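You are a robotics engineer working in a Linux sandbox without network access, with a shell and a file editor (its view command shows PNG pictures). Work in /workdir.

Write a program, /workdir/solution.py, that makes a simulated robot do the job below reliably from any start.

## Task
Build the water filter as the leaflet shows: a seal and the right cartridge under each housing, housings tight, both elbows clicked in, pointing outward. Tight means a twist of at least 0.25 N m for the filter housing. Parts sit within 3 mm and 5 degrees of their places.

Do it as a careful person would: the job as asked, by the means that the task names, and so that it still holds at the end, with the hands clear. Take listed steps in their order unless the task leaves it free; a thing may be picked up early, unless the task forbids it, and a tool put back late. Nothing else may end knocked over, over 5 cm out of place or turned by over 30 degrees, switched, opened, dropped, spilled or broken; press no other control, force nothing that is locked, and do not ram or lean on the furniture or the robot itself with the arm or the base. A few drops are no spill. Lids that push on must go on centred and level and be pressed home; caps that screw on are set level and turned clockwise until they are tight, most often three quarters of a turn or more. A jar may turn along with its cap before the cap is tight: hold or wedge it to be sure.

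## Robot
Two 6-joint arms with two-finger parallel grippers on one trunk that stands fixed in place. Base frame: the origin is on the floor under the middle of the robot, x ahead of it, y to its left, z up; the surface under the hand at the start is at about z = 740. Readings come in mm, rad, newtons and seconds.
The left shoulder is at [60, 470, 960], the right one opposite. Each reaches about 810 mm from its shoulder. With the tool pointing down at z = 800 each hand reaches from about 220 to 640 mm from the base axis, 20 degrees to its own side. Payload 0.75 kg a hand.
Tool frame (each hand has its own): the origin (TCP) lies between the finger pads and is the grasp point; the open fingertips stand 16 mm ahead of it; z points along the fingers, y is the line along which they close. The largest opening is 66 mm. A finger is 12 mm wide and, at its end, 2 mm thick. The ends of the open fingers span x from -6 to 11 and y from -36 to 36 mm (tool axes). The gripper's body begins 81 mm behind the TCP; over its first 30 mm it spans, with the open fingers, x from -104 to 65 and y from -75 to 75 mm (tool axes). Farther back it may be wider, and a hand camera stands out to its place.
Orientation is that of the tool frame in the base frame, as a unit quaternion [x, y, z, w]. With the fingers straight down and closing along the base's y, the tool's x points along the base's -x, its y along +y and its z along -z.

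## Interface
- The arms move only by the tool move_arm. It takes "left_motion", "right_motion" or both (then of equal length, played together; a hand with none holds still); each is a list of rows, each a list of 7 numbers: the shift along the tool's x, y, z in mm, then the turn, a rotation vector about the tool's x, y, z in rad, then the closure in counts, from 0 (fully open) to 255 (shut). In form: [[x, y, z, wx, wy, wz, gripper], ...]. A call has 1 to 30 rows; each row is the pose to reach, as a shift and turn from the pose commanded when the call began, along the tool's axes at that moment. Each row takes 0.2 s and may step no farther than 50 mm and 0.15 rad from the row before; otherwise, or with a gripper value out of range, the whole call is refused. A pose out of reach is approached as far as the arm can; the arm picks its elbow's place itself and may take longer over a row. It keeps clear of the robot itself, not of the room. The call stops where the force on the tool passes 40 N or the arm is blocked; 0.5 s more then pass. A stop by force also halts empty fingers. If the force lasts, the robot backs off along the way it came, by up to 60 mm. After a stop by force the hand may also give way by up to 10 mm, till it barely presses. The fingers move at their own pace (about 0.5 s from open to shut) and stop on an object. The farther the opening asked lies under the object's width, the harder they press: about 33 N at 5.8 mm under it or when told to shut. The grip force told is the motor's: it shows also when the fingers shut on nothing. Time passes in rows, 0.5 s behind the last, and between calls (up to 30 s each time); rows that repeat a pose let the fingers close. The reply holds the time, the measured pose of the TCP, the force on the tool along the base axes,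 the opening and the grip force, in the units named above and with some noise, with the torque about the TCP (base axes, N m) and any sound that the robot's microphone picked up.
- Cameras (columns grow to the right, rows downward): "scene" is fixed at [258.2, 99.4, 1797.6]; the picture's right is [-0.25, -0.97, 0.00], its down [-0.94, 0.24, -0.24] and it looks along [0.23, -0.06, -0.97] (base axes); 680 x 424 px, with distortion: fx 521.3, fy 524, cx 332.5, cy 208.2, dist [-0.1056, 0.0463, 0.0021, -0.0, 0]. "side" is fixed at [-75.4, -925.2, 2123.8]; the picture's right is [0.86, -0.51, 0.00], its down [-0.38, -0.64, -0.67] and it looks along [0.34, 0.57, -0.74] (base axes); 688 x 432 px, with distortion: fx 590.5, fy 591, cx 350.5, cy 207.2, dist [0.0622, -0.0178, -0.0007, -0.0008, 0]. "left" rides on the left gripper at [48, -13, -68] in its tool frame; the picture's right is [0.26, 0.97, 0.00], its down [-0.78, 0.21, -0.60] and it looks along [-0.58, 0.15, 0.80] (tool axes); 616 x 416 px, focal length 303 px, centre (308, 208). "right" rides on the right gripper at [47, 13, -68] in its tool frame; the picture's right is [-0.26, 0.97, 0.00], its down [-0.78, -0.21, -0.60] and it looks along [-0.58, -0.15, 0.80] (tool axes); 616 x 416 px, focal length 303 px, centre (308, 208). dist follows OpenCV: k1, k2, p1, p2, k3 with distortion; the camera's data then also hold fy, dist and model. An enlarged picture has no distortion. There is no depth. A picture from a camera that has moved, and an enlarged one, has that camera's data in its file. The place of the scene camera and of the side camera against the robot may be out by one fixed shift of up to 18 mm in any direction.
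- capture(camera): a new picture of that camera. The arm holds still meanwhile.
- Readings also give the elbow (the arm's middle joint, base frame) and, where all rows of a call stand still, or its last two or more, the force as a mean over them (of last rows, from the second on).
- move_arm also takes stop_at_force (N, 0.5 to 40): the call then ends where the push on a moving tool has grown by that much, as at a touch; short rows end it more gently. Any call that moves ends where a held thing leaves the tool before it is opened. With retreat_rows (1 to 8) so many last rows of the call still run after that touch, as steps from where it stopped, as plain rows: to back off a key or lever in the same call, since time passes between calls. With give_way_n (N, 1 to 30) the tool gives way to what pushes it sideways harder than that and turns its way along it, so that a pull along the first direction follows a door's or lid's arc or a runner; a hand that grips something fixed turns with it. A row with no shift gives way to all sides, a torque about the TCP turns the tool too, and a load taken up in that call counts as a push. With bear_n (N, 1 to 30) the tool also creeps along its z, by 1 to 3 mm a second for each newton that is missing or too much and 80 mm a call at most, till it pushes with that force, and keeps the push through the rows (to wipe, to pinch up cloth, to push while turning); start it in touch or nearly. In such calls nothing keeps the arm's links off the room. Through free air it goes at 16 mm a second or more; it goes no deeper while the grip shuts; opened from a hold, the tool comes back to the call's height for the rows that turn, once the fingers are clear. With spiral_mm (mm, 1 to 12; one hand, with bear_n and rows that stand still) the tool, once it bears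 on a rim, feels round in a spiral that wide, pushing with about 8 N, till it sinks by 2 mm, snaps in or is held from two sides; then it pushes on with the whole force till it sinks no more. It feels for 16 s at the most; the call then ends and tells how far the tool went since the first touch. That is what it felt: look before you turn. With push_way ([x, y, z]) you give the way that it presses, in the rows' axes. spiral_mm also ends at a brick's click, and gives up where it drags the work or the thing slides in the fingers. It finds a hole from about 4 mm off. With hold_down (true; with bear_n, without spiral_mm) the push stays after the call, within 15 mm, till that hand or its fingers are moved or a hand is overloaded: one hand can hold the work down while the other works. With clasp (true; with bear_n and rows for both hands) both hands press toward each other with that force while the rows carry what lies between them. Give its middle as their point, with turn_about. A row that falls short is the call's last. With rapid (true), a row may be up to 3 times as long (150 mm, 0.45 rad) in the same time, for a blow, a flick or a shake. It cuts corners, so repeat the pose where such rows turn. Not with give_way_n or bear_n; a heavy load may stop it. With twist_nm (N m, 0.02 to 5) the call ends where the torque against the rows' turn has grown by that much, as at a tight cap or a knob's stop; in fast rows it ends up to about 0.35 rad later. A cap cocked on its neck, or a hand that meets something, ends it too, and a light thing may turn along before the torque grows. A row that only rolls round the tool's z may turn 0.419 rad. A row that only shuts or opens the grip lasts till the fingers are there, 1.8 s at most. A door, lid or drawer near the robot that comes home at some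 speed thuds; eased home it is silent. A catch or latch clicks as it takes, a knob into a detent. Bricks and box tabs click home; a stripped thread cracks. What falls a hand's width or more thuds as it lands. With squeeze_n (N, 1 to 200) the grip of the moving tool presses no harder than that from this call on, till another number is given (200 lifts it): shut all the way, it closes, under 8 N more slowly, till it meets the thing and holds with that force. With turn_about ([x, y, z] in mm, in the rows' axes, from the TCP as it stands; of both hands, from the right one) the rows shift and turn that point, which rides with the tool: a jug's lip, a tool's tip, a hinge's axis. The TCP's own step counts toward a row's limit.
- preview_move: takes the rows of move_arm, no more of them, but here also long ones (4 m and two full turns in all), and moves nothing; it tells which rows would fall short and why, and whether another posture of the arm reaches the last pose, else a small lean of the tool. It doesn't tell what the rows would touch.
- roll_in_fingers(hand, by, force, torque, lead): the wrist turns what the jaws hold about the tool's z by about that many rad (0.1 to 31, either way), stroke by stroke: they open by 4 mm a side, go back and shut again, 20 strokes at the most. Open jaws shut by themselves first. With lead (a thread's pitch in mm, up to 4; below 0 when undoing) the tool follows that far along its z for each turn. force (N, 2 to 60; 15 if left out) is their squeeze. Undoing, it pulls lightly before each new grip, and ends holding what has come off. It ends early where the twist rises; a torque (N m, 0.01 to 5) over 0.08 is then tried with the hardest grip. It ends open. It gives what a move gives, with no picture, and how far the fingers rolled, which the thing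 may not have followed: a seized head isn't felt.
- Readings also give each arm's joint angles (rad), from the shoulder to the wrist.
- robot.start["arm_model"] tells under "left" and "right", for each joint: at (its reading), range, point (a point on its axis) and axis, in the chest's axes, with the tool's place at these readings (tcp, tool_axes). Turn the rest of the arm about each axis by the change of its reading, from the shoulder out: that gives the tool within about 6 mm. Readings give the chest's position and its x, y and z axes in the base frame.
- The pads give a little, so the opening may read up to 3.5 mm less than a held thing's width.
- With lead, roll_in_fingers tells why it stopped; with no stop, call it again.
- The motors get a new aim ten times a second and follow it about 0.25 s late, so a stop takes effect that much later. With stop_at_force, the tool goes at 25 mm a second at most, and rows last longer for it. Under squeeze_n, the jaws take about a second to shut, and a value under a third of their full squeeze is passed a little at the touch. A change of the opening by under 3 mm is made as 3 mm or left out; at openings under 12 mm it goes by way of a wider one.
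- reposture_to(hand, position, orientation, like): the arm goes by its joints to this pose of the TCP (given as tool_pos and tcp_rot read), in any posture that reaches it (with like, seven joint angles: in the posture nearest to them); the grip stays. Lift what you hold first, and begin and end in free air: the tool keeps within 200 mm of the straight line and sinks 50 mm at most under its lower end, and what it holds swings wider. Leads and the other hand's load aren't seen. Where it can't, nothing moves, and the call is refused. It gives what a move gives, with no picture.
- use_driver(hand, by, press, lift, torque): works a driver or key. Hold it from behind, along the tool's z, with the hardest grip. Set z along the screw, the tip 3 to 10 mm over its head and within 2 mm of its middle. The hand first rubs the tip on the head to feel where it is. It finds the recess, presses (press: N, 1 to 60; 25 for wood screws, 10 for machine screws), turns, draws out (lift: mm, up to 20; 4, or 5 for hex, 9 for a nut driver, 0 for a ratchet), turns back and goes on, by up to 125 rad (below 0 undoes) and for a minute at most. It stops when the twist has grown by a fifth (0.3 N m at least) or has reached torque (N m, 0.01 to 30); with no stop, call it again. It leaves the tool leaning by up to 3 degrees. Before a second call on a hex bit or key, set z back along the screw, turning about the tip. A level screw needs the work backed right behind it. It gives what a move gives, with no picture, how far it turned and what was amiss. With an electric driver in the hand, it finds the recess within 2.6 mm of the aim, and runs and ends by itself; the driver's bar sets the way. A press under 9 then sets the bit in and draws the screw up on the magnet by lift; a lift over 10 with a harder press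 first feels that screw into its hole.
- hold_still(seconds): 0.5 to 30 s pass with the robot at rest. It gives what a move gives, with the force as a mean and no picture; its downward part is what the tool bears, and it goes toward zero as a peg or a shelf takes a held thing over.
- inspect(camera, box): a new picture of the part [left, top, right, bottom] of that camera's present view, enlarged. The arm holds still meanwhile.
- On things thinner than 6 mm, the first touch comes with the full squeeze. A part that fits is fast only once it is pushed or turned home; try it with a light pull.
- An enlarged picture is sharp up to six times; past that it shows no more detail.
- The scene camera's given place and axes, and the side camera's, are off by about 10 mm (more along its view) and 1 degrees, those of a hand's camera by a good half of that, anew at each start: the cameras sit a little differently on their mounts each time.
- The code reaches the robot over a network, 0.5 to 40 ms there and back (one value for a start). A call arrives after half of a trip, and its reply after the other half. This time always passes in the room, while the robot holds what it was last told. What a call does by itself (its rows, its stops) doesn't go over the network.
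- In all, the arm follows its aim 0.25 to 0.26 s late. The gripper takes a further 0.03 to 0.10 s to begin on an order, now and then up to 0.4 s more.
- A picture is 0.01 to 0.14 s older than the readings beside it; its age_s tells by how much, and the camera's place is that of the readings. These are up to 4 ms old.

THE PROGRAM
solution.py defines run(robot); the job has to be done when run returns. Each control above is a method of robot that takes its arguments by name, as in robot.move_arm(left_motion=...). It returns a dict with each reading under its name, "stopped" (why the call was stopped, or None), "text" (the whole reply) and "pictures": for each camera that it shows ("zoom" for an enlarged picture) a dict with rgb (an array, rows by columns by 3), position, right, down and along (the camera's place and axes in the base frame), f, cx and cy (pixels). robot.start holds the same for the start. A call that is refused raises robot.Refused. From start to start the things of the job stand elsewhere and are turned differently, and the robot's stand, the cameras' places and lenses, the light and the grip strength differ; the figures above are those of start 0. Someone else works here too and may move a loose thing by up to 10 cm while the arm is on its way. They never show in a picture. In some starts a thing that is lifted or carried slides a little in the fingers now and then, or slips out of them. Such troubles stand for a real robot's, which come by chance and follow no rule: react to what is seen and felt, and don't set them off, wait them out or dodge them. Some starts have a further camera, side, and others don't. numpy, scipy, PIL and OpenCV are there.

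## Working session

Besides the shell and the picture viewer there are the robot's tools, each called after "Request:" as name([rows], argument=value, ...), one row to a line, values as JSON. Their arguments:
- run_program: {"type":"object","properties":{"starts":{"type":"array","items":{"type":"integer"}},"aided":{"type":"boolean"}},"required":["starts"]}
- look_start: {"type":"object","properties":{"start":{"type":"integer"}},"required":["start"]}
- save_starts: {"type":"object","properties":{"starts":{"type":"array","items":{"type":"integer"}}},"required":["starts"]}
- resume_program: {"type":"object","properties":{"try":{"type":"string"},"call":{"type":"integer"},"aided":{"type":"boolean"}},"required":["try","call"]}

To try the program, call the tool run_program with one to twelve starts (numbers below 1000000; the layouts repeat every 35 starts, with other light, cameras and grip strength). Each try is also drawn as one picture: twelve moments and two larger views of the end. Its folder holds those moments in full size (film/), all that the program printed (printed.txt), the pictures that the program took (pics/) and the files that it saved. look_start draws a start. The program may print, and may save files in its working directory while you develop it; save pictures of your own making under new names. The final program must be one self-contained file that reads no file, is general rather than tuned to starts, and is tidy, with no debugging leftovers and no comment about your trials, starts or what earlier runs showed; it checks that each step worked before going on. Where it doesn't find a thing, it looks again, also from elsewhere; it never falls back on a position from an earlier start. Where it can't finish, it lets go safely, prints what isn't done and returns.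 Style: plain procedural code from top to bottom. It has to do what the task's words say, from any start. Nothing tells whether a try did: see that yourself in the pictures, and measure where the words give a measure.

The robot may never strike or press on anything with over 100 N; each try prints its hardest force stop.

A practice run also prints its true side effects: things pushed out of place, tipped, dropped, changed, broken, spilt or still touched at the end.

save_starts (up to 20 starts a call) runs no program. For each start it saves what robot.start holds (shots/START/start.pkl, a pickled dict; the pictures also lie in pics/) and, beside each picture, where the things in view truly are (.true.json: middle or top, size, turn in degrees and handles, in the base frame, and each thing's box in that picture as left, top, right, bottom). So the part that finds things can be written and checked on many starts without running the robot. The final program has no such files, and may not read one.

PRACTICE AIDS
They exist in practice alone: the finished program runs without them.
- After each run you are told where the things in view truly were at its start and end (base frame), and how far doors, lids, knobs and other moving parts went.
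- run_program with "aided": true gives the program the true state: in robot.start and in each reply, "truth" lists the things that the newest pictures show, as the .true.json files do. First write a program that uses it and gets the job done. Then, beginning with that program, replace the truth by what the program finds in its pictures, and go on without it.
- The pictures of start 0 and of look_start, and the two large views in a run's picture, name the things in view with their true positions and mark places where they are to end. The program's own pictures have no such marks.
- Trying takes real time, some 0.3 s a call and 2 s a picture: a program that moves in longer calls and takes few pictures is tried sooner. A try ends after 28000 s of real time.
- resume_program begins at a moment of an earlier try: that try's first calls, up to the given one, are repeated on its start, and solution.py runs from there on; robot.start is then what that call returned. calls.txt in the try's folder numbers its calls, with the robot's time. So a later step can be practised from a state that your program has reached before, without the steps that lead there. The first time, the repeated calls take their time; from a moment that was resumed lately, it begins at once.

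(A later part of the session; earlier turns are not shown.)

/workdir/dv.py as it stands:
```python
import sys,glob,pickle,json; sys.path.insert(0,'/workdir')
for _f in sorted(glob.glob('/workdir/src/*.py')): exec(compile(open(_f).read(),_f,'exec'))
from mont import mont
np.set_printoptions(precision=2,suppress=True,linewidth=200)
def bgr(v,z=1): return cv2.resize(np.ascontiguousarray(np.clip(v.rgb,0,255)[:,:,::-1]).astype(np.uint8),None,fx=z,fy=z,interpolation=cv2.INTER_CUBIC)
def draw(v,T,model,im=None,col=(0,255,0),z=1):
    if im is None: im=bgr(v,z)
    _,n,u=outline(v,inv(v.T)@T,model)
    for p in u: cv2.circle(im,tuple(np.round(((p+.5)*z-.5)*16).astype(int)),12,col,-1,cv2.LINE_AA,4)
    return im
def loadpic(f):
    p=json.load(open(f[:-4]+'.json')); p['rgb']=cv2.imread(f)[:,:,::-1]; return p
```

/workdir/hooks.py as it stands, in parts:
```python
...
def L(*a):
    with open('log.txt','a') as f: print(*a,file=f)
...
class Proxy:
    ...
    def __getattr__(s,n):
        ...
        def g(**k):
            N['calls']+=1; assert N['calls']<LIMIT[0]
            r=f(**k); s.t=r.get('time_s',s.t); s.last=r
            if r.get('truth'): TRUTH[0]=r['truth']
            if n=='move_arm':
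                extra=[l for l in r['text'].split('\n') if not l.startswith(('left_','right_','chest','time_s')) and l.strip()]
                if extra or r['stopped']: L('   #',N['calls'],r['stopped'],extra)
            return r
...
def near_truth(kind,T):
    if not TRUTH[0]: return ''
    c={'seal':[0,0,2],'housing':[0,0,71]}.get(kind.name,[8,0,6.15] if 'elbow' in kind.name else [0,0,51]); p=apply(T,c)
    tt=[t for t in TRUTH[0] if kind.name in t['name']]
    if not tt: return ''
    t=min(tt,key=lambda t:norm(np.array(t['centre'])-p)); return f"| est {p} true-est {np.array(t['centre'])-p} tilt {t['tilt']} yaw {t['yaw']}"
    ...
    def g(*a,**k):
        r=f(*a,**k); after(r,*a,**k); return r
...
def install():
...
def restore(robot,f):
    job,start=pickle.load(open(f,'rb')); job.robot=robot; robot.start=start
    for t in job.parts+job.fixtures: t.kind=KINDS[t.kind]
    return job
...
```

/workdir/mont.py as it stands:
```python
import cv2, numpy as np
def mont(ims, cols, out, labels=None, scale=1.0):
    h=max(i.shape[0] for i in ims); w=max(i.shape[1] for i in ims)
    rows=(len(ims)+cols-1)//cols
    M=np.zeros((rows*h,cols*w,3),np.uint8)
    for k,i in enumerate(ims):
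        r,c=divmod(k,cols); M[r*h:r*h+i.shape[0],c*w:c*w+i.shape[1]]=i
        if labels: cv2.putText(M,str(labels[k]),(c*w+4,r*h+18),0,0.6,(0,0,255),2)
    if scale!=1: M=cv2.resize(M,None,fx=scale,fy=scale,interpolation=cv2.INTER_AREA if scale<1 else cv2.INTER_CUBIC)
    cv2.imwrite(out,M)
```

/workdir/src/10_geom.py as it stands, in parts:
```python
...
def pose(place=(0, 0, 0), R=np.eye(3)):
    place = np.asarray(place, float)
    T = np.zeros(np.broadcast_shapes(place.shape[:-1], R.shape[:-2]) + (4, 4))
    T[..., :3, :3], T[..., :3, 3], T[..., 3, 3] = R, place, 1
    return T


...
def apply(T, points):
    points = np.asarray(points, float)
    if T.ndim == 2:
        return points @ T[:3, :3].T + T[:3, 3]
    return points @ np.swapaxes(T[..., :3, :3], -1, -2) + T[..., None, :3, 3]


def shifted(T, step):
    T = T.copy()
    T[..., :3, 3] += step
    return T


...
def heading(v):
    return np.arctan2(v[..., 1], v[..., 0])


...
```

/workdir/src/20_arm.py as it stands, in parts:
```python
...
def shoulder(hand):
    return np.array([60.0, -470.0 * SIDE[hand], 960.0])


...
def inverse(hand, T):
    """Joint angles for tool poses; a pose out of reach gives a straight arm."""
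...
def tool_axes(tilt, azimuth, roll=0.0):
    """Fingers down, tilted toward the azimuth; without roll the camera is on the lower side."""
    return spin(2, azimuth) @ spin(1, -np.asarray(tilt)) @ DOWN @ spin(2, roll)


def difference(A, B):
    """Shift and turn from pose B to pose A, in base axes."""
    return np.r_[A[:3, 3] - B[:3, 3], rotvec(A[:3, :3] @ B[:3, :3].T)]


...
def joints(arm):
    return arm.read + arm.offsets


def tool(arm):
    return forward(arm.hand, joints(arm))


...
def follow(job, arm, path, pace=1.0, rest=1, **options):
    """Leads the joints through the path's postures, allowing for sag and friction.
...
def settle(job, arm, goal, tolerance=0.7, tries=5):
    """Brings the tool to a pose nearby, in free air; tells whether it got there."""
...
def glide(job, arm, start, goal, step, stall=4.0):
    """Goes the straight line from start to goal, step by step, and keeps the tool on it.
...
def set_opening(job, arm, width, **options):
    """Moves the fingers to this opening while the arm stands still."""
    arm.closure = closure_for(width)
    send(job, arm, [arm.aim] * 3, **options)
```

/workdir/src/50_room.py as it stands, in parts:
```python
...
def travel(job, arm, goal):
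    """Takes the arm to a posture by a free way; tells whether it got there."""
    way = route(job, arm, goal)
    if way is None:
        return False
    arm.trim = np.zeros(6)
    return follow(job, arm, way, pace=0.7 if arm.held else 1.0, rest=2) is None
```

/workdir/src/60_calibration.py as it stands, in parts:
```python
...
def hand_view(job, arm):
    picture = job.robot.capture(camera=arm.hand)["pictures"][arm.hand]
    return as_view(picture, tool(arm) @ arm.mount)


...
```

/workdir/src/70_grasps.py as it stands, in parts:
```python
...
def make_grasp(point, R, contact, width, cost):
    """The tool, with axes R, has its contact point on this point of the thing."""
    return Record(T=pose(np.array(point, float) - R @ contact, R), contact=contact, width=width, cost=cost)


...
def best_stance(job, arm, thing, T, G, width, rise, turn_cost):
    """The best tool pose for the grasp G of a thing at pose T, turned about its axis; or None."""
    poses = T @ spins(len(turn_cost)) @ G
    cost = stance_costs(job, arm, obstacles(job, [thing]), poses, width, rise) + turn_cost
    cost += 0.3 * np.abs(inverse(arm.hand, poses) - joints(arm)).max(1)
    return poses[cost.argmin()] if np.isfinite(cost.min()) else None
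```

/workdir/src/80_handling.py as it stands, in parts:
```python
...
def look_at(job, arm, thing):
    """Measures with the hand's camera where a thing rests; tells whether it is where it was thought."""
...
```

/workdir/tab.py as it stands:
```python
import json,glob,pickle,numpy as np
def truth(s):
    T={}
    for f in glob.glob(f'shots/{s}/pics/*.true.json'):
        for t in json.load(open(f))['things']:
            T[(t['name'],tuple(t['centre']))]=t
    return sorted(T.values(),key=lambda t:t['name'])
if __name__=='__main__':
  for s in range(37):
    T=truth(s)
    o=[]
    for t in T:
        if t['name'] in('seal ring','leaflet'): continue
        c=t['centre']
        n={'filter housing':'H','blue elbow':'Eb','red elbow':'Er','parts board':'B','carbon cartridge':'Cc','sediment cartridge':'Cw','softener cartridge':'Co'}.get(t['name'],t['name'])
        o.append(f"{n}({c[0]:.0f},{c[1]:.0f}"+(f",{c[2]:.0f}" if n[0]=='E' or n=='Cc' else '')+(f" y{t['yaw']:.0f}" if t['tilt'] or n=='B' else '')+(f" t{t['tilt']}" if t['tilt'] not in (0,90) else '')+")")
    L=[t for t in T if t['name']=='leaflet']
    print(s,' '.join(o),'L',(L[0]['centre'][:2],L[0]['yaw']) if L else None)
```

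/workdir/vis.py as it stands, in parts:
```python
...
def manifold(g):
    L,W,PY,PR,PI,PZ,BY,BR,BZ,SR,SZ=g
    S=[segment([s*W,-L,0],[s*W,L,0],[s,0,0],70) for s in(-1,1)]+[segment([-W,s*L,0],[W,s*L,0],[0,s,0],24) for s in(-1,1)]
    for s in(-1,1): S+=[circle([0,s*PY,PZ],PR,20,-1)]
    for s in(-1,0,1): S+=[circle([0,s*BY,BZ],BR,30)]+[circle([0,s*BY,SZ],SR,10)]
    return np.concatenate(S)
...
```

```bash
cd /workdir && cat src/70_grasps.py src/80_handling.py; cat runs/012_start0/log.txt | grep -v "joints allow" | head -80; ls runs/012_start0 runs/012_start0/pics | head -80
```

```text
# ---------------------------------------------------------------- grasps and plans

BACK = 55.0      # from how far the fingers come in along their own axis
REGRASP = 6.0    # what it costs to put a thing down on the way
ROLLS = (0.0, np.pi)


def make_grasp(point, R, contact, width, cost):
    """The tool, with axes R, has its contact point on this point of the thing."""
    return Record(T=pose(np.array(point, float) - R @ contact, R), contact=contact, width=width, cost=cost)


def body_grasps(width, heights):
    """Grasps across a round body; heights maps each height of the grasp to its cost."""
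    return [make_grasp([0, 0, z], tool_axes(tilt, 0, roll), [PAD, 0, 3], width, cost + 0.5 * (roll > 0))
            for z, cost in heights.items() for tilt in np.radians(np.arange(0, 141, 10)) for roll in ROLLS
            if z + 55 * (tilt > 1) > 80]


def seal_grasps():
    """Grasps across a seal, with the lowest corner of the fingertips a little under its middle."""
    grasps = []
    for depth, cost in ((3.5, 0.0), (1.6, 2.0)):
        for tilt in np.radians(np.arange(0, 51, 10)):
            for roll in ROLLS:
                R = tool_axes(tilt, 0, roll)
                corner = [PAD + 5 * np.cos(roll) * min(tilt / 0.6, 1), 0, 16]
                lift = 5 * np.sin(tilt) * (1 - min(tilt / 0.6, 1))
                ahead = -0.3 * depth * np.sin(2 * tilt) * (tilt < 0.7)
                grasps.append(make_grasp([ahead, 0, 2 - depth + lift], R, corner, 56.6,
                                         cost + 0.5 * (roll > 0) + 4 * tilt ** 2 / depth))
    return grasps


def elbow_grasps():
    """Grasps from either side of an elbow that close along its branch, or else along its stem."""
    grasps = []
    for side in (np.pi / 2, -np.pi / 2):
        for tilt in np.radians(np.arange(30, 151, 10)):
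            for roll in ROLLS:
                R = tool_axes(tilt, side, roll)
                grasps += [make_grasp([8, 0, 18.1], R, [PAD, 0, 11.5], 34, 0.5 * (roll > 0)),
                           make_grasp([0, 0, 6.15], spin(1, np.pi / 2) @ R, [PAD, 0, 12], 43.7, 1.5 + 0.5 * (roll > 0))]
    return grasps


def grasps_of(kind):
    if kind is SEAL:
        return seal_grasps()
    if kind is HOUSING:
        return body_grasps(55.2, {100: 0.0, 75: 1.0, 40: 1.5})
    return elbow_grasps() if kind in ELBOWS else body_grasps(41, {82: 0.0, 55: 1.5})


def opening_for(width):
    return np.minimum(OPEN, width + 14)


def stance_costs(job, arm, blocks, T, width, rise):
    """How awkward each tool pose is for taking or leaving a thing; infinite where it won't do.

    From each pose the tool has to get out both ways: back along its axis, and up by rise.
    """
    shape, T = T.shape[:-2], T.reshape(-1, 4, 4)
    openings = np.broadcast_to(opening_for(width), shape).ravel()
    cost = np.full(len(T), np.inf)
    chosen = np.flatnonzero((T[:, 2, 2] < -0.25) & (np.abs(T[:, 2, 1]) < 0.6))
    ways = np.stack([T[chosen], T[chosen] @ pose([0, 0, -BACK]), shifted(T[chosen], rise * UP)], 1)
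    q = inverse(arm.hand, ways)
    good = (slack(q).min(1) > 0) & (np.ptp(q, axis=1).max(1) < 1.0)
    chosen, ways, q = chosen[good], ways[good], q[good]
    if len(chosen):
        fingers = finger_points(OPEN)
        at_tip = fingers[:, 2] > -5
        fingers = fingers + (openings[chosen, None, None] - OPEN) / 2 * np.sign(fingers) * [0, 1, 0]
        tips = clearance(blocks, apply(ways[:, 0], fingers[:, at_tip]))
        rest = np.minimum(clearance(blocks, *arm_balls(arm, q)),
                          clearance(blocks, apply(ways, fingers[:, None, ~at_tip]))).min(1)
        cost[chosen] = np.where((tips > 0) & (rest > 2), (
            2 * np.maximum(1 - tips / 5, 0) + 5 * np.maximum(1 - rest / 16, 0) ** 2
            + 4 * np.maximum(1 - slack(q).min(1) / 0.25, 0) ** 2 + 10 * T[chosen, 2, 1] ** 2
            + 1.5 * (1 + T[chosen, 2, 2]) + 0.15 * q[:, 0, 3] ** 2 + 0.03 * q[:, 0, 5] ** 2), np.inf)
    return cost.reshape(shape)


def spins(count):
    return pose(R=spin(2, wrap(fan(count))))


def grasp_costs(job, thing, T, turns, rise, turn_cost=0.0):
    """For each hand and grasp, the cost of holding the thing at pose T, turned about its axis as suits best."""
    grasps, blocks = grasps_of(thing.kind), obstacles(job, [thing])
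    poses = T @ turns @ np.array([g.T for g in grasps])[:, None]
    widths = np.array([[g.width] for g in grasps])
    return np.array([(stance_costs(job, arm, blocks, poses, widths, rise) + turn_cost).min(1)
                     for arm in job.arms.values()])


def stopovers(job, thing):
    """Poses on free parts of the table in which a thing may be put down on its way."""
    spots = grid((60, 300, 0), 30) + np.r_[job.manifold.T[0, 3] - 175, 0, TABLE]
    blocks = obstacles(job, [thing])
    room = np.min([[np.min(norm(apply(part.T, cuboid(-part.half, part.half) * [1, t, 1])[:, :2] - spot[:2]))
                    for spot in spots] for part in blocks for t in (0, 0.5, 1)], 0)
    chosen = []
    for spot in spots[np.argsort(0.12 * np.abs(spots[:, 1]) - np.minimum(room, 130))]:
        if len(chosen) < 4 and all(norm(spot - other) > 100 for other in chosen):
            chosen.append(spot)
    rests = thing.kind.rests
    rests = rests[::2] if thing.kind in ELBOWS else rests[:1] + rests[1::len(rests) // 12 or 1]
    poses = [shifted(rest, spot * [1, 1, 0]) for spot in chosen for rest in rests]
    points = surface_points(thing.kind)
    return [T for T in poses if clearance(blocks, apply(T, points), table=False) > 20]


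def plan(job, thing, goal):
    """The first leg of the cheapest way to bring a thing to its goal, or None.

    A leg names the arm, the grasp and where the thing goes: the goal, or a stopover on the table.
    """
    grasps = grasps_of(thing.kind)
    own = np.array([g.cost for g in grasps])
    free = spins(1 if thing.kind in ELBOWS else 36)
    first = own + grasp_costs(job, thing, thing.T, free, 35)
    last = grasp_costs(job, thing, shifted(goal.T, goal.drop * UP), spins(36), goal.rise, goal.turn_cost(36))
    total, places = first + last, []
    if total.min() > REGRASP + 2:
        places = stopovers(job, thing)
    if places:
        middles = np.array([grasp_costs(job, thing, shifted(T, 0.5 * UP), free[::2], 35) for T in places])
        onward = REGRASP + (middles + own + last).min((1, 2))
        onward = np.minimum(onward, REGRASP + (middles + own + (middles + onward[:, None, None]).min(0)).min((1, 2)))
        via = middles + onward[:, None, None]
        total = first + np.minimum(last, via.min(0))
    if not np.isfinite(total.min()):
        return None
    h, g = np.unravel_index(total.argmin(), total.shape)
    leg = Record(arm=list(job.arms.values())[h], grasp=grasps[g], goal=goal, cost=total.min())
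    if places and via[:, h, g].min() < last[h, g]:
        leg.goal = make_goal(places[via[:, h, g].argmin()], 35, 0.5, fixed=thing.kind in ELBOWS, final=False)
    return leg


def make_goal(T, rise, drop=0.0, fixed=False, aimed=False, final=True):
    """Where a thing is to go: it comes down from rise above, and is let go at drop above."""
    def turn_cost(count):
        turn = np.abs(wrap(fan(count)))
        return np.where(turn < 0.01, 0, np.inf if fixed else aimed * (2 + turn))
    return Record(T=T, rise=rise, drop=drop, turn_cost=turn_cost, final=final)


def best_stance(job, arm, thing, T, G, width, rise, turn_cost):
    """The best tool pose for the grasp G of a thing at pose T, turned about its axis; or None."""
    poses = T @ spins(len(turn_cost)) @ G
    cost = stance_costs(job, arm, obstacles(job, [thing]), poses, width, rise) + turn_cost
    cost += 0.3 * np.abs(inverse(arm.hand, poses) - joints(arm)).max(1)
    return poses[cost.argmin()] if np.isfinite(cost.min()) else None


# ---------------------------------------------------------------- picking up and putting down

def fit_near(view, kind, poses, moves, prior, covariance):
    """Fit of a thing in a close view, begun from the best of the poses after the best of the moves."""
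    pixels_per_mm = view.f[0] / norm(apply(inv(view.T) @ prior, kind.middle))
    start = best_start(view, kind.model, poses, moves, round(max(0.8, 0.7 * pixels_per_mm), 1))
    spreads = max(1.1, 0.45 * pixels_per_mm) * np.array([4, 3, 2, 1.5, 1.2, 1, 1])
    return fit_pose([view], kind.model, start, covariance, spreads, prior)


def look_at(job, arm, thing):
    """Measures with the hand's camera where a thing rests; tells whether it is where it was thought."""
    view = masked(job, hand_view(job, arm), [thing])
    turns = (0,) if lean(thing.T) < 0.5 else (-0.2, -0.1, 0, 0.1, 0.2)
    poses = [turned(thing.T, spin(2, a), middle(thing)) for a in turns]
    if thing.kind is HOUSING:
        poses = [T @ pose(R=spin(2, a)) for T in poses for a in fan(3, np.pi / 3)]
    fit = fit_near(view, thing.kind, poses, pose(grid((14, 14, 0), 2)), thing.T, rest_doubt(thing.kind, thing.T, 10))
    if fit.share < 0.55 or fit.count < 30:
        return False
    thing.T = fit.T
    return True


def look_at_load(job, arm, grasp):
    """Measures how the held thing sits in the fingers; tells whether it is still there."""
    thing, T = arm.held, tool(arm)
    view = masked(job, hand_view(job, arm), [thing])
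    pinch = T @ pose(grasp.contact)
    prior = T @ arm.hold
    poses = [turned(prior, rot(a * T[:3, 1]), pinch[:3, 3]) for a in (0, -0.08, 0.08, -0.2, 0.2, -0.4, 0.4)]
    covariance = doubt(prior, pinch, [4, 0.7, 4], [0.03, 0.15, 0.04])
    covariance += doubt(prior, prior, 0, [0, 0, 0.3 * (thing.kind is HOUSING)])
    fit = fit_near(view, thing.kind, poses, pose(grid((8, 0, 8), 2) @ T[:3, :3].T), prior, covariance)
    if fit.share < 0.5 or fit.count < 25:
        return False
    thing.T, arm.hold = fit.T, inv(T) @ fit.T
    return True


def close_on(job, arm, thing, grasp):
    """Shuts the fingers on a thing; tells whether they stopped at its width."""
    if thing.kind is SEAL:
        set_opening(job, arm, SEALW, squeeze_n=200)
    else:
        set_opening(job, arm, 0, squeeze_n=200)
    return grasp.width - 6 < arm.width < grasp.width + 4


SEALW = 54


def pick(job, thing, leg):
    """Takes a thing up with the leg's grasp. Returns "held", or "moved", "lost" or "missed"."""
    arm, grasp = leg.arm, leg.grasp
    turn_cost = np.zeros(1 if thing.kind in ELBOWS else 72)
    stance = best_stance(job, arm, thing, thing.T, grasp.T, grasp.width, 35, turn_cost)
    park(job, other_arm(job, arm))
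    if arm.width < OPEN - 2:
        set_opening(job, arm, OPEN)
    if stance is None or not travel(job, arm, inverse(arm.hand, stance @ pose([0, 0, -BACK]))):
        return "missed"
    if not look_at(job, arm, thing):
        return "lost"
    before, stance = stance, best_stance(job, arm, thing, thing.T, grasp.T, grasp.width, 35, turn_cost)
    if stance is None or norm(difference(stance, before) * np.repeat([1, 60], 3)) > 20:
        return "moved"
    arm.closure = closure_for(opening_for(grasp.width))
    start = stance @ pose([0, 0, -0.6 * BACK])
    settle(job, arm, start, 1.2, 3)
    if glide(job, arm, start, stance, 8) < 3 and close_on(job, arm, thing, grasp):
        hold = inv(tool(arm)) @ thing.T
        hold[1, 3] -= apply(hold @ grasp.T, grasp.contact)[1]
        arm.held, arm.hold = thing, hold
        follow(job, arm, [inverse(arm.hand, shifted(stance, z * UP)) for z in (10, 35)], pace=0.3)
        return "held"
    set_opening(job, arm, opening_for(grasp.width))
    back_off(job, arm)
    return "missed"


def back_off(job, arm):
    T = tool(arm)
    follow(job, arm, [inverse(arm.hand, T @ pose([0, 0, -d])) for d in (0.3 * BACK, BACK)], pace=0.4)


def bring_over(job, arm, grasp, goal):
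    """Carries the held thing to above its goal. Returns the pose it is to have there, or None."""
    thing, place = arm.held, shifted(goal.T, goal.drop * UP)
    if not look_at_load(job, arm, grasp):
        return None
    stance = best_stance(job, arm, thing, place, inv(arm.hold), grasp.width, goal.rise, goal.turn_cost(72))
    if stance is None or not travel(job, arm, inverse(arm.hand, shifted(stance, goal.rise * UP))):
        return None
    place = stance @ arm.hold
    if not look_at_load(job, arm, grasp):
        return None
    place = place @ pose(R=spin(2, -rotvec((inv(place) @ stance @ arm.hold)[:3, :3])[2] * (thing.kind in ELBOWS) * 0))
    return turned(shifted(stance @ arm.hold, place[:3, 3] - (stance @ arm.hold)[:3, 3]),
                  align((stance @ arm.hold)[:3, 2], place[:3, 2]), place[:3, 3])


def lower(job, arm, place, rise):
    """Lowers the held thing from rise above a pose to that pose; returns by how much it stays short."""
    stance = place @ inv(arm.hold)
    start = shifted(stance, rise * UP)
    settle(job, arm, start)
    return glide(job, arm, start, stance, 6)


def let_go(job, arm, grasp):
    thing = arm.held
    thing.T = tool(arm) @ arm.hold
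    set_opening(job, arm, opening_for(grasp.width))
    arm.held = None
    back_off(job, arm)
    set_opening(job, arm, OPEN)
man [478.52   1.15 780.  ]
== state cal at call 37
plan c37 t108 seal [ 605.98 -216.08  758.86] lean 0 right tilt 40 w 56.6 roll False cost 6.9 to [478.57  86.15 780.  ] final True
  fit1 c40 seal share 1.00 n 128 moved [ 1.19 -1.73  2.1 ] [ 0. -0. -0.] lean 0.0 | est [ 607.17 -217.81  760.95] true-est [ 0.83 -0.19 -0.95] tilt 0 yaw -101.0
      err [ 1.07  0.14  0.6  -0.04 -0.15 -0.2 ] [-1.  1. -1.  1. -1. -1.]
  settle c42 True [-0.02  0.19 -0.33 -0.16 -0.15  0.29]
      err [ 0.87 -1.85 -0.82 -0.17 -0.17  0.29] [-1.  1. -1. -1. -1.  1.]
      err [-1.74 -0.35 -0.84 -0.09  0.32 -0.2 ] [-1.  1. -1. -1. -1.  1.]
      err [ 2.48  0.85  1.05  0.17  0.1  -0.37] [-1.  1. -1.  1. -1. -1.]
      err [-0.33  1.27 -0.83 -0.13  0.09  0.07] [-1.  1. -1.  1.  1. -1.]
      err [-0.09 -1.06 -0.49 -0.03  0.08 -0.03] [-1.  1. -1.  1.  1. -1.]
  glide c47 short 0.4 [-0.09 -1.06 -0.49 -0.03  0.08 -0.03] trim [-3.  6. -9.  7.  3. -8.]
  opening c48 54.0 -> 54.3 1.1
 pick c49 held
  fit2 c50 seal share 0.20 n 25 moved [-4.71  0.27 -7.68] [ 1.2 24.8  0.3] lean 25.6 | est [ 601.13 -217.6   780.87] true-est [ 11.87  -0.4  -20.87] tilt 0 yaw -106.0
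runs/012_start0:
calls.txt
film
film.png
fit001.jpg
fit001.pkl
fit002.jpg
fit002.pkl
log.txt
pics
printed.txt
solution.py
state_cal.pkl
tv.pkl

runs/012_start0/pics:
000_left.json
000_left.png
000_right.json
000_right.png
000_scene.json
000_scene.png
000_side.json
000_side.png
004_zoom.json
004_zoom.png
005_zoom.json
005_zoom.png
006_zoom.json
006_zoom.png
007_zoom.json
007_zoom.png
010_left.json
010_left.png
012_left.json
012_left.png
016_left.json
016_left.png
019_left.json
019_left.png
023_left.json
023_left.png
027_left.json
027_left.png
032_right.json
032_right.png
035_right.json
035_right.png
037_right.json
037_right.png
040_right.json
040_right.png
042_right.json
042_right.png
046_right.json
046_right.png
052_right.json
052_right.png
063_right.json
063_right.png
```

View /workdir/runs/012_start0/fit001.jpg

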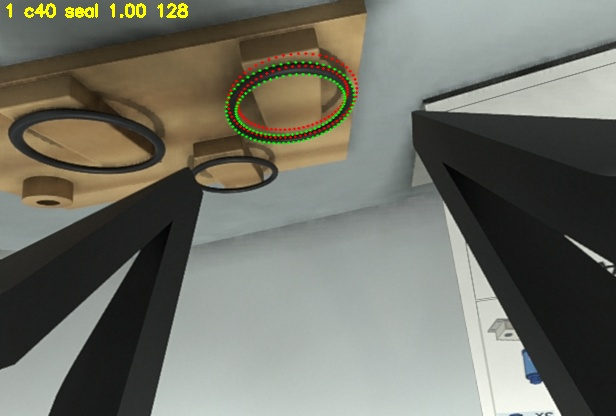

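View /workdir/runs/012_start0/fit002.jpg

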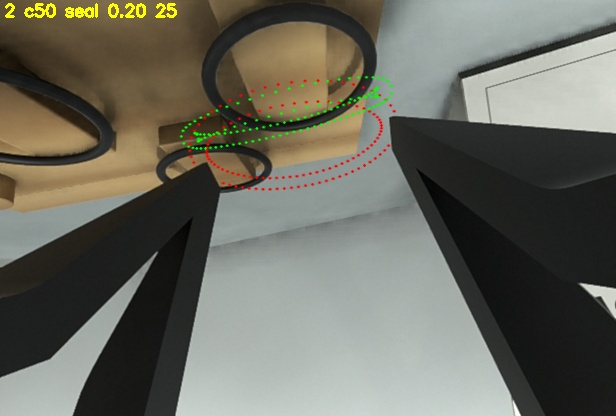

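```bash
cd /workdir && cat runs/012_start0/calls.txt | tail -32; cat runs/012_start0/printed.txt | tail; python tab.py | head -60
```

```text
19 67.7 s move_arm
20 72.0 s move_arm
21 72.1 s capture
22 76.8 s move_arm
23 78.1 s move_arm
24 82.5 s move_arm
25 82.5 s capture
26 86.3 s move_arm
27 86.3 s capture
28 89.1 s move_arm
29 89.2 s capture
30 93.7 s move_arm
31 93.8 s capture
32 96.7 s move_arm
33 96.7 s capture
34 101.5 s move_arm
35 102.9 s move_arm
36 102.9 s capture
37 107.5 s move_arm
38 112.2 s move_arm
39 113.5 s move_arm
40 113.5 s capture
41 114.7 s move_arm
42 115.7 s move_arm
43 116.6 s move_arm
44 117.6 s move_arm
45 118.6 s move_arm
46 119.5 s move_arm
47 120.5 s move_arm
48 121.6 s move_arm
49 123.1 s move_arm
50 123.2 s capture
  File "<frozen runpy>", line 88, in _run_code
  File "solution.py", line 19, in run
    dv.SEALW=w; move(job,t,make_goal(M@pose([0,y,0]),42,2.5)); VERB[0]=False
                ~~~~^^^^^^^^^^^^^^^^^^^^^^^^^^^^^^^^^^^^^^^^^
  File "solution.py", line 11, in move
    assert place is not None
           ^^^^^^^^^^^^^^^^^
AssertionError
0 Eb(454,-206,750 y124) Cc(299,122,791) H(585,73 y110) H(566,261) H(584,397 y-106) B(625,-300 y-101) Er(475,-287,749 y-68) Cw(345,411) Co(462,309) L ([754.0, 63.0], -88.0)
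1 Eb(742,-331,749 y122) Cc(433,275,791) H(606,138) H(586,270 y143) H(544,408) B(541,-330 y-88) Er(592,-525,749 y-12) Cw(427,496) Co(389,357) L None
2 Eb(519,-392,749 y-69) Cc(447,352,791) H(586,123 y-67) H(620,389) H(689,386 y-65) Er(384,-290,749 y143) Cw(414,430) Co(540,444) L None
3 Eb(401,-455,749 y-10) Cc(347,276,791) H(581,166 y-96) H(612,311) H(505,404) B(639,-360 y-92) Er(333,-325,749 y14) Cw(380,394) Co(468,316) L None
4 Eb(528,-472,762 y48) Cc(372,215,791) H(645,211 y45) H(595,328 y159) H(668,458 y8) B(575,-377 y-90) Er(330,-323,749 y74) Cw(465,328) Co(371,285) L None
5 Eb(628,-490,749 y15) Cc(561,303,791) H(610,147 y-61) H(663,295) H(521,414) Er(529,-468,749 y-92) Cw(330,320) Co(398,297) L None
6 Eb(410,-432,749 y149) Cc(501,268,791) H(677,181) H(577,220) H(677,397) B(576,-346 y-88) Er(314,-362,749 y97) Cw(523,384) Co(446,336) L None
7 Eb(422,-567,749 y7) Cc(598,50,791) H(630,165 y-118) H(578,257) H(594,409 y-90) B(515,-388 y-87) Er(434,-491,749 y21) Cw(422,303) Co(386,197) L None
8 Eb(696,-312,749 y19) Cc(365,268,791) H(602,158 y132) H(658,280) H(633,400 y3) B(500,-384 y-103) Er(395,-444,749 y-150) Cw(424,391) Co(518,284) L None
9 Eb(624,-336,751 y-145) Cc(436,363,791) H(623,253 y-59) H(592,402 y-105) H(583,538) B(567,-247 y-111) Er(487,-348,753 y-142) Cw(276,469) Co(350,350) L None
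10 Eb(435,-456,749 y-8) Cc(497,230,791) H(584,119 y-27) H(655,309) H(647,432 y55) B(545,-320 y-88) Er(474,-527,749 y118) Cw(324,392) Co(398,349) L None
11 Eb(722,-475,749 y28) Cc(523,278,791) H(562,134 y140) H(636,270 y115) H(629,434 y6) B(510,-327 y-99) Er(478,-509,749 y19) Cw(373,378) Co(436,234) L None
12 Eb(675,-293,749 y54) Cc(483,308,791) H(590,179 y-60) H(607,309 y32) H(623,432 y-41) B(465,-330 y-117) Er(383,-430,752 y-154) Cw(350,391) Co(464,381) L None
13 Eb(705,-421,749 y-71) Cc(355,133,791) H(616,58 y119) H(587,279 y-171) H(647,412 y80) B(517,-367 y-99) Er(520,-485,753 y-88) Cw(452,325) Co(379,263) L None
14 Eb(694,-503,754 y162) Cc(343,57,791) H(577,95 y161) H(566,248 y-127) H(572,353 y-115) Er(419,-490,749 y-58) Cw(426,375) Co(441,292) L None
15 Eb(566,-371,752 y111) Cc(491,353,791) H(624,204 y98) H(652,356 y50) H(547,521) B(583,-247 y-95) Er(420,-261,749 y10) Cw(462,472) Co(364,407) L None
16 Eb(549,-493,749 y144) Cc(462,244,791) H(585,123 y-39) H(600,300) H(552,407) B(644,-305 y-71) Er(373,-289,749 y-89) Cw(430,373) Co(343,228) L None
17 Eb(706,-363,749 y162) Cc(302,151,791) H(594,160 y-158) H(626,302 y76) H(612,411 y-160) B(597,-331 y-90) Er(460,-536,749 y29) Cw(335,411) Co(479,258) L None
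18 Eb(667,-326,749 y-41) Cc(324,311,791) H(602,125 y-39) H(574,353) H(582,441) B(546,-326 y-97) Er(534,-399,757 y-175) Cw(489,525) Co(487,298) L None
19 Eb(557,-347,753 y-19 t107) Cc(374,270,791) H(602,185 y-72) H(655,391) H(672,475 y33) B(503,-230 y-85) Er(697,-428,749 y133) Cw(508,509) Co(406,471) L None
20 Eb(735,-387,749 y-150) Cc(371,174,791) H(594,188 y-166) H(567,274 y3) H(646,390 y121) B(471,-365 y-88) Er(397,-467,753 y150) Cw(420,416) Co(343,237) L None
21 Eb(611,-465,751 y28 t98) Cc(331,133,791) H(608,195 y43) H(564,311) H(648,454 y126) B(612,-346 y-77) Er(439,-271,749 y-179) Cw(374,361) Co(468,333) L None
22 Eb(657,-441,749 y61) Cc(396,166,791) H(568,83 y-82) H(611,258 y136) H(623,382 y178) B(518,-350 y-98) Er(435,-428,752 y-139 t97) Cw(434,419) Co(409,265) L None
23 Eb(705,-358,755 y18 t113) Cc(439,192,791) H(655,172 y99) H(633,307) H(625,448) Er(740,-443,749 y-162) Cw(456,461) Co(422,282) L None
24 Eb(501,-443,749 y31) Cc(472,336,791) H(568,203 y106) H(595,345) H(660,399 y-63) B(574,-274 y-88) Er(415,-391,749 y59) Cw(461,484) Co(396,329) L None
25 Eb(395,-391,749 y-75) Cc(287,54,791) H(615,-112 y98) H(655,124) H(639,293) B(577,-463 y-89) Er(398,-532,749 y136) Cw(513,263) Co(424,245) L None
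26 Eb(451,-491,749 y-118) Cc(521,178,791) H(640,158 y75) H(688,249) H(601,344 y-151) B(581,-380 y-87) Er(344,-495,749 y-84) Cw(403,291) Co(490,246) L None
27 Eb(571,-441,752 y-87 t87) Cc(310,130,791) H(588,144 y-68) H(602,314 y-176) H(619,466 y52) B(543,-321 y-82) Er(393,-507,749 y23) Cw(424,442) Co(358,281) L None
28 Eb(774,-402,749 y-77) Cc(588,258,791) H(679,194 y-69) H(616,338) H(692,453 y-121) B(501,-289 y-104) Er(568,-461,749 y9) Cw(513,339) Co(442,338) L None
29 Eb(676,-326,749 y85) Cc(355,356,791) H(596,118 y127) H(578,339 y124) H(673,385) B(525,-228 y-90) Er(468,-380,749 y-39) Cw(399,467) Co(541,458) L None
30 Eb(629,-373,749 y159) Cc(374,236,791) H(597,245) H(583,382 y-95) H(534,527) B(557,-216 y-85) Er(488,-342,749 y37) Cw(434,589) Co(350,443) L None
31 Eb(650,-373,750 y93 t96) Cc(465,267,791) H(597,164 y-172) H(603,286 y-153) H(570,469 y137) B(584,-301 y-101) Er(439,-531,749 y-33) Cw(302,385) Co(438,349) L None
32 Eb(719,-427,749 y-100) Cc(486,216,791) H(626,145 y-33) H(656,275) H(667,416 y177) B(568,-437 y-90) Er(584,-549,756 y-49 t106) Cw(560,279) Co(487,291) L None
33 Eb(541,-525,749 y81) Cc(344,50,791) H(571,170 y-78) H(595,295) H(626,391 y-148) B(649,-323 y-62) Er(725,-418,751 y32 t98) Cw(440,379) Co(310,218) L ([757.0, 71.0], -85.0)
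34 Eb(672,-494,750 y-31 t97) Cc(353,179,791) H(633,151 y-79) H(573,236 y-109) H(642,461 y-168) B(632,-370 y-87) Er(450,-299,749 y-157) Cw(397,390) Co(522,342) L None
35 Eb(454,-206,750 y124) Cc(299,121,791) H(585,73 y110) H(566,261) H(584,397 y-106) Er(475,-287,749 y-68) Cw(345,411) Co(462,308) L None
36 Eb(742,-331,749 y122) Cc(433,275,791) H(606,138) H(586,270 y143) H(544,408) B(541,-330 y-88) Er(592,-525,749 y-12) Cw(427,496) Co(389,357) L None
```

View /workdir/start0/pics/000_scene.png

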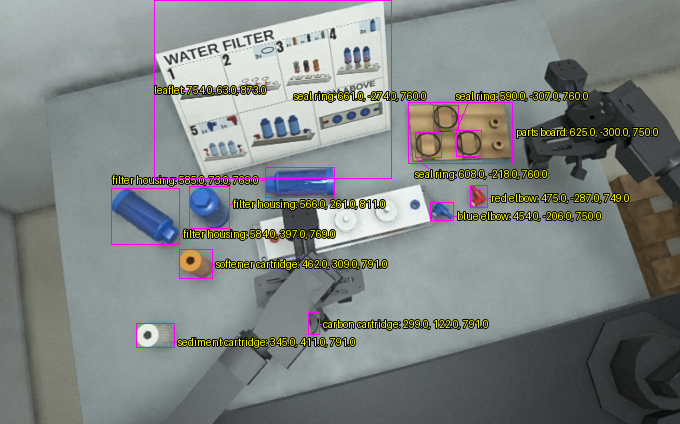

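```bash
cd /workdir && python - <<'E'
s=open('hooks.py').read()
s=s.replace("and l.strip()]","and l.strip() and 'joints allow' not in l]")
open('hooks.py','w').write(s)
E
grep -m3 "#" runs/012_start0/log.txt
cat > solution.py <<'E'
import sys; sys.path.insert(0,'/workdir')
import hooks,dv
hooks.install()
from hooks import *
from dv import *
def shot(job,arm,name):
    v=hand_view(job,arm); cv2.imwrite(name+'.jpg',bgr(v)); return v
def run(robot):
    LIMIT[0]=200; robot=Proxy(robot); job=restore(robot,'/workdir/runs/012_start0/state_cal.pkl'); M=job.manifold.T
    seals=[p for p in job.parts if p.kind is SEAL]
    arm=job.arms['right']; t=seals[0]
    R=tool_axes(np.radians(20),0,0); g=make_grasp([0,0,-3],R,[PAD,0,16],56.6,0)
    tc=np.zeros(72)
    st=best_stance(job,arm,t,t.T,g.T,g.width,35,tc); L('stance',st)
    travel(job,arm,inverse(arm.hand,st@pose([0,0,-BACK]))); look_at(job,arm,t)
    st=best_stance(job,arm,t,t.T,g.T,g.width,35,tc)
    s0=st@pose([0,0,-30]); settle(job,arm,s0); glide(job,arm,s0,st,30); settle(job,arm,st)
    shot(job,arm,'a66'); L(near_truth(SEAL,t.T))
    for w in (59,55,52,48,44):
        set_opening(job,arm,w); shot(job,arm,f'a{w}'); L(near_truth(SEAL,t.T))
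    follow(job,arm,[inverse(arm.hand,shifted(st,z*UP)) for z in (10,35)],pace=.3); shot(job,arm,'up'); L(near_truth(SEAL,t.T),arm.width)
    L(robot.last['text'])
E
```

```text
   # 1 None ["left joints allow a turn about the tool's z of: [2.967, -2.967]"]
   # 2 None ["right joints allow a turn about the tool's z of: [2.967, -2.967]"]
   # 7 None ["left joints allow a turn about the tool's z of: [2.967, -2.967]"]
```

Request:
resume_program(try="012_start0", call=37, aided=true)

```text
start 0: the program ran to its end; ended at 127 s after 21 calls; force stops 0; side effects: none; picture: runs/013_start0/film.png
truly, at the start (base frame, mm): seal ring middle [608.0, -218.0, 760.0], turned -101.0 degrees; sediment cartridge middle [345.0, 411.0, 791.0], turned 98.0 degrees; seal ring middle [590.0, -307.0, 760.0], turned -101.0 degrees; carbon cartridge middle [299.0, 122.0, 791.0], turned 134.0 degrees; seal ring middle [661.0, -274.0, 760.0], turned -101.0 degrees; softener cartridge middle [462.0, 309.0, 791.0], turned 166.0 degrees; filter housing middle [585.0, 73.0, 769.0], turned 110.0 degrees; filter housing middle [566.0, 261.0, 811.0], turned -72.0 degrees; filter housing middle [584.0, 397.0, 769.0], turned -106.0 degrees; red elbow middle [475.0, -287.0, 749.0], turned -68.0 degrees; blue elbow middle [454.0, -206.0, 750.0], turned 124.0 degrees; parts board middle [625.0, -300.0, 750.0], turned -101.0 degrees; leaflet middle [754.0, 63.0, 873.0], turned -88.0 degrees
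truly, at the end (base frame, mm): seal ring middle [606.0, -218.0, 766.0], turned -103.0 degrees; sediment cartridge middle [345.0, 411.0, 791.0], turned 98.0 degrees; seal ring middle [592.0, -309.0, 760.0], turned -98.0 degrees; carbon cartridge middle [299.0, 122.0, 791.0], turned 134.0 degrees; seal ring middle [661.0, -273.0, 760.0], turned -98.0 degrees; softener cartridge middle [462.0, 309.0, 791.0], turned 166.0 degrees; filter housing middle [585.0, 73.0, 769.0], turned 110.0 degrees; filter housing middle [566.0, 261.0, 811.0], turned -72.0 degrees; filter housing middle [584.0, 397.0, 769.0], turned -106.0 degrees; red elbow middle [475.0, -287.0, 749.0], turned -68.0 degrees; blue elbow middle [454.0, -206.0, 750.0], turned 124.0 degrees; parts board middle [627.0, -301.0, 750.0], turned -98.0 degrees; leaflet middle [754.0, 63.0, 873.0], turned -88.0 degrees
```

```bash
cd /workdir/runs/013_start0 && cat log.txt && python -c "
import sys; sys.path.insert(0,'/workdir')
from mont import mont; import cv2
n=['a66','a59','a55','a52','a48','a44','up']
mont([cv2.imread(x+'.jpg') for x in n],3,'/workdir/v/m.jpg',n,0.8)"
```

```text
stance [[  -0.85   -0.44    0.31  603.6 ]
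 [  -0.41    0.9     0.15 -217.24]
 [  -0.34    0.     -0.94  769.92]
 [   0.      0.      0.      1.  ]]
  fit1 c2 seal share 1.00 n 128 moved [ 1.   -1.39  2.48] [-0.  -0.1 -0. ] lean 0.0 | est [ 606.98 -217.47  761.34] true-est [ 1.02 -0.53 -1.34] tilt 0 yaw -101.0
  settle c5 True [-0.36 -0.03 -0.   -0.08  0.06 -0.15]
  glide c7 short -0.0 [ 0.01  0.52  0.13 -0.13  0.07  0.12] trim [-1.  7. -9.  0.  5.  1.]
  settle c8 True [-0.33  0.36  0.22 -0.04 -0.1   0.11]
| est [ 606.98 -217.47  761.34] true-est [ 1.02 -0.53 -1.34] tilt 0 yaw -101.0
  opening c10 59.0 -> 59.0 0.1
| est [ 606.98 -217.47  761.34] true-est [ 1.02 -0.53 -1.34] tilt 0 yaw -101.0
  opening c12 55.0 -> 55.4 1.0
| est [ 606.98 -217.47  761.34] true-est [ 1.02 -1.53 -1.34] tilt 0 yaw -102.0
  opening c14 52.0 -> 50.2 0.7
| est [ 606.98 -217.47  761.34] true-est [ 1.02 -1.53 -1.34] tilt 0 yaw -102.0
  opening c16 48.0 -> 46.5 0.7
| est [ 606.98 -217.47  761.34] true-est [ 3.02 -0.53 -1.34] tilt 0 yaw -102.0
  opening c18 44.0 -> 43.2 2.5
| est [ 606.98 -217.47  761.34] true-est [ 3.02 -0.53 -1.34] tilt 0 yaw -102.0
| est [ 606.98 -217.47  761.34] true-est [-0.98 -0.53  9.66] tilt 1 yaw -103.0 42.6
taken
```

View /workdir/v/m.jpg

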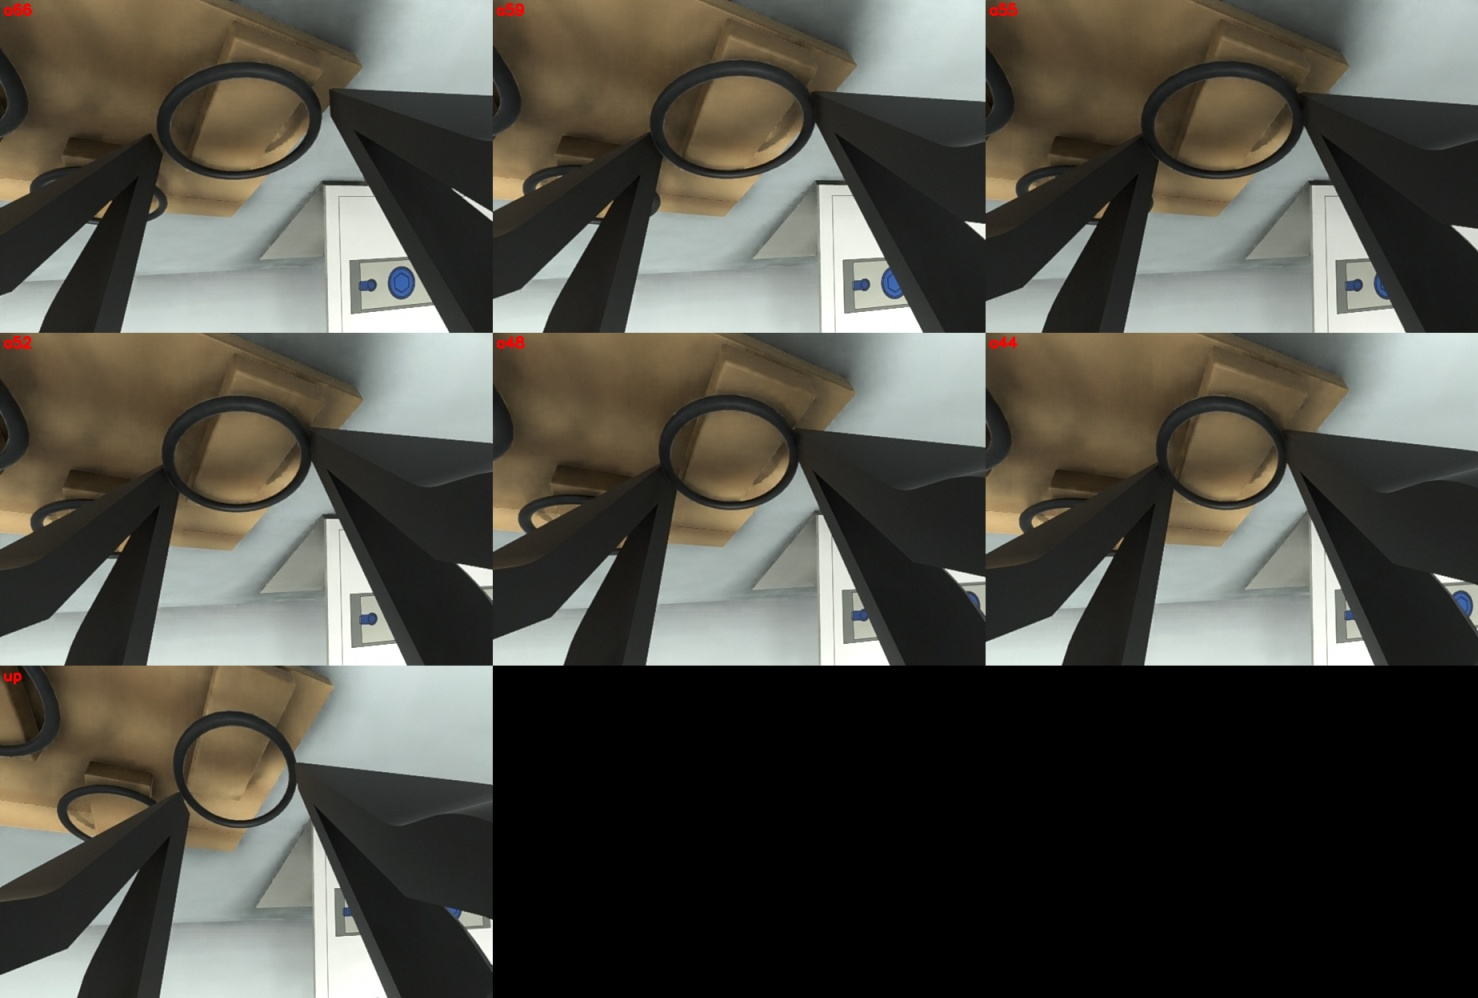

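```bash
cd /workdir && cat > solution.py <<'E'
import sys; sys.path.insert(0,'/workdir')
import hooks,dv
hooks.install()
from hooks import *
from dv import *
def run(robot):
    LIMIT[0]=260; robot=Proxy(robot); job=restore(robot,'/workdir/runs/012_start0/state_cal.pkl'); M=job.manifold.T
    arm=job.arms['right']; rec=[]
    def step(T,pace=.3,rest=1,tag=''):
        q=inverse(arm.hand,T); follow(job,arm,[q],pace=pace,rest=rest)
        rec.append((tag,q-arm.offsets,inverse(arm.hand,arm.aim),arm.read.copy(),robot.t,robot.last['right_wrist_force'],robot.last['right_wrist_torque']))
        L(tag,'err',difference(T,tool(arm))*[1,1,1,57,57,57],'qerr',((q-joints(arm))*1e3).round(1),arm.way,np.array(robot.last['right_wrist_force']))
    for P,tl in (([0,0,60],20),([0,-148,60],35)):
        p=apply(M,P); T0=pose(p,tool_axes(np.radians(tl),heading(p-shoulder('right'))+.2))
        travel(job,arm,inverse('right',shifted(T0,50*UP))); settle(job,arm,shifted(T0,40*UP))
        for z in (32,24,16,8,0): step(shifted(T0,z*UP),tag=f'd8 {z}')
        for k in range(2): step(T0,tag='hold')
        for z in (8,16,24,32,40): step(shifted(T0,z*UP),tag=f'u8 {z}')
        for z in (37,34,31,28,25,22,19): step(shifted(T0,z*UP),tag=f'd3 {z}')
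        T1=shifted(T0,19*UP)
        for d in ([1,0,0],[2,0,0],[3,0,0],[2,0,0],[1,0,0],[0,0,0],[0,1,0],[0,2,0],[0,3,0],[0,2,0],[0,1,0],[0,0,0]): step(shifted(T1,d),tag=f'l {d}')
        for z in (40,0,40,0): step(shifted(T0,z*UP),tag=f'big {z}',pace=.1)
    pickle.dump(rec,open('rec.pkl','wb'))
E
```

```text
(no output)
```

Request:
resume_program(try="012_start0", call=37)

```text
start 0: the program ran to its end; ended at 209 s after 83 calls; force stops 0; side effects: none; picture: runs/014_start0/film.png
truly, at the start (base frame, mm): seal ring middle [608.0, -218.0, 760.0], turned -101.0 degrees; sediment cartridge middle [345.0, 411.0, 791.0], turned 98.0 degrees; seal ring middle [590.0, -307.0, 760.0], turned -101.0 degrees; carbon cartridge middle [299.0, 122.0, 791.0], turned 134.0 degrees; seal ring middle [661.0, -274.0, 760.0], turned -101.0 degrees; softener cartridge middle [462.0, 309.0, 791.0], turned 166.0 degrees; filter housing middle [585.0, 73.0, 769.0], turned 110.0 degrees; filter housing middle [566.0, 261.0, 811.0], turned -72.0 degrees; filter housing middle [584.0, 397.0, 769.0], turned -106.0 degrees; red elbow middle [475.0, -287.0, 749.0], turned -68.0 degrees; blue elbow middle [454.0, -206.0, 750.0], turned 124.0 degrees; parts board middle [625.0, -300.0, 750.0], turned -101.0 degrees; leaflet middle [754.0, 63.0, 873.0], turned -88.0 degrees
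truly, at the end (base frame, mm): seal ring middle [608.0, -218.0, 760.0], turned -101.0 degrees; sediment cartridge middle [345.0, 411.0, 791.0], turned 98.0 degrees; seal ring middle [590.0, -307.0, 760.0], turned -101.0 degrees; carbon cartridge middle [299.0, 122.0, 791.0], turned 134.0 degrees; seal ring middle [661.0, -274.0, 760.0], turned -101.0 degrees; softener cartridge middle [462.0, 309.0, 791.0], turned 166.0 degrees; filter housing middle [585.0, 73.0, 769.0], turned 110.0 degrees; filter housing middle [566.0, 261.0, 811.0], turned -72.0 degrees; filter housing middle [584.0, 397.0, 769.0], turned -106.0 degrees; red elbow middle [475.0, -287.0, 749.0], turned -68.0 degrees; blue elbow middle [454.0, -206.0, 750.0], turned 124.0 degrees; parts board middle [625.0, -300.0, 750.0], turned -101.0 degrees; leaflet middle [754.0, 63.0, 873.0], turned -88.0 degrees
```

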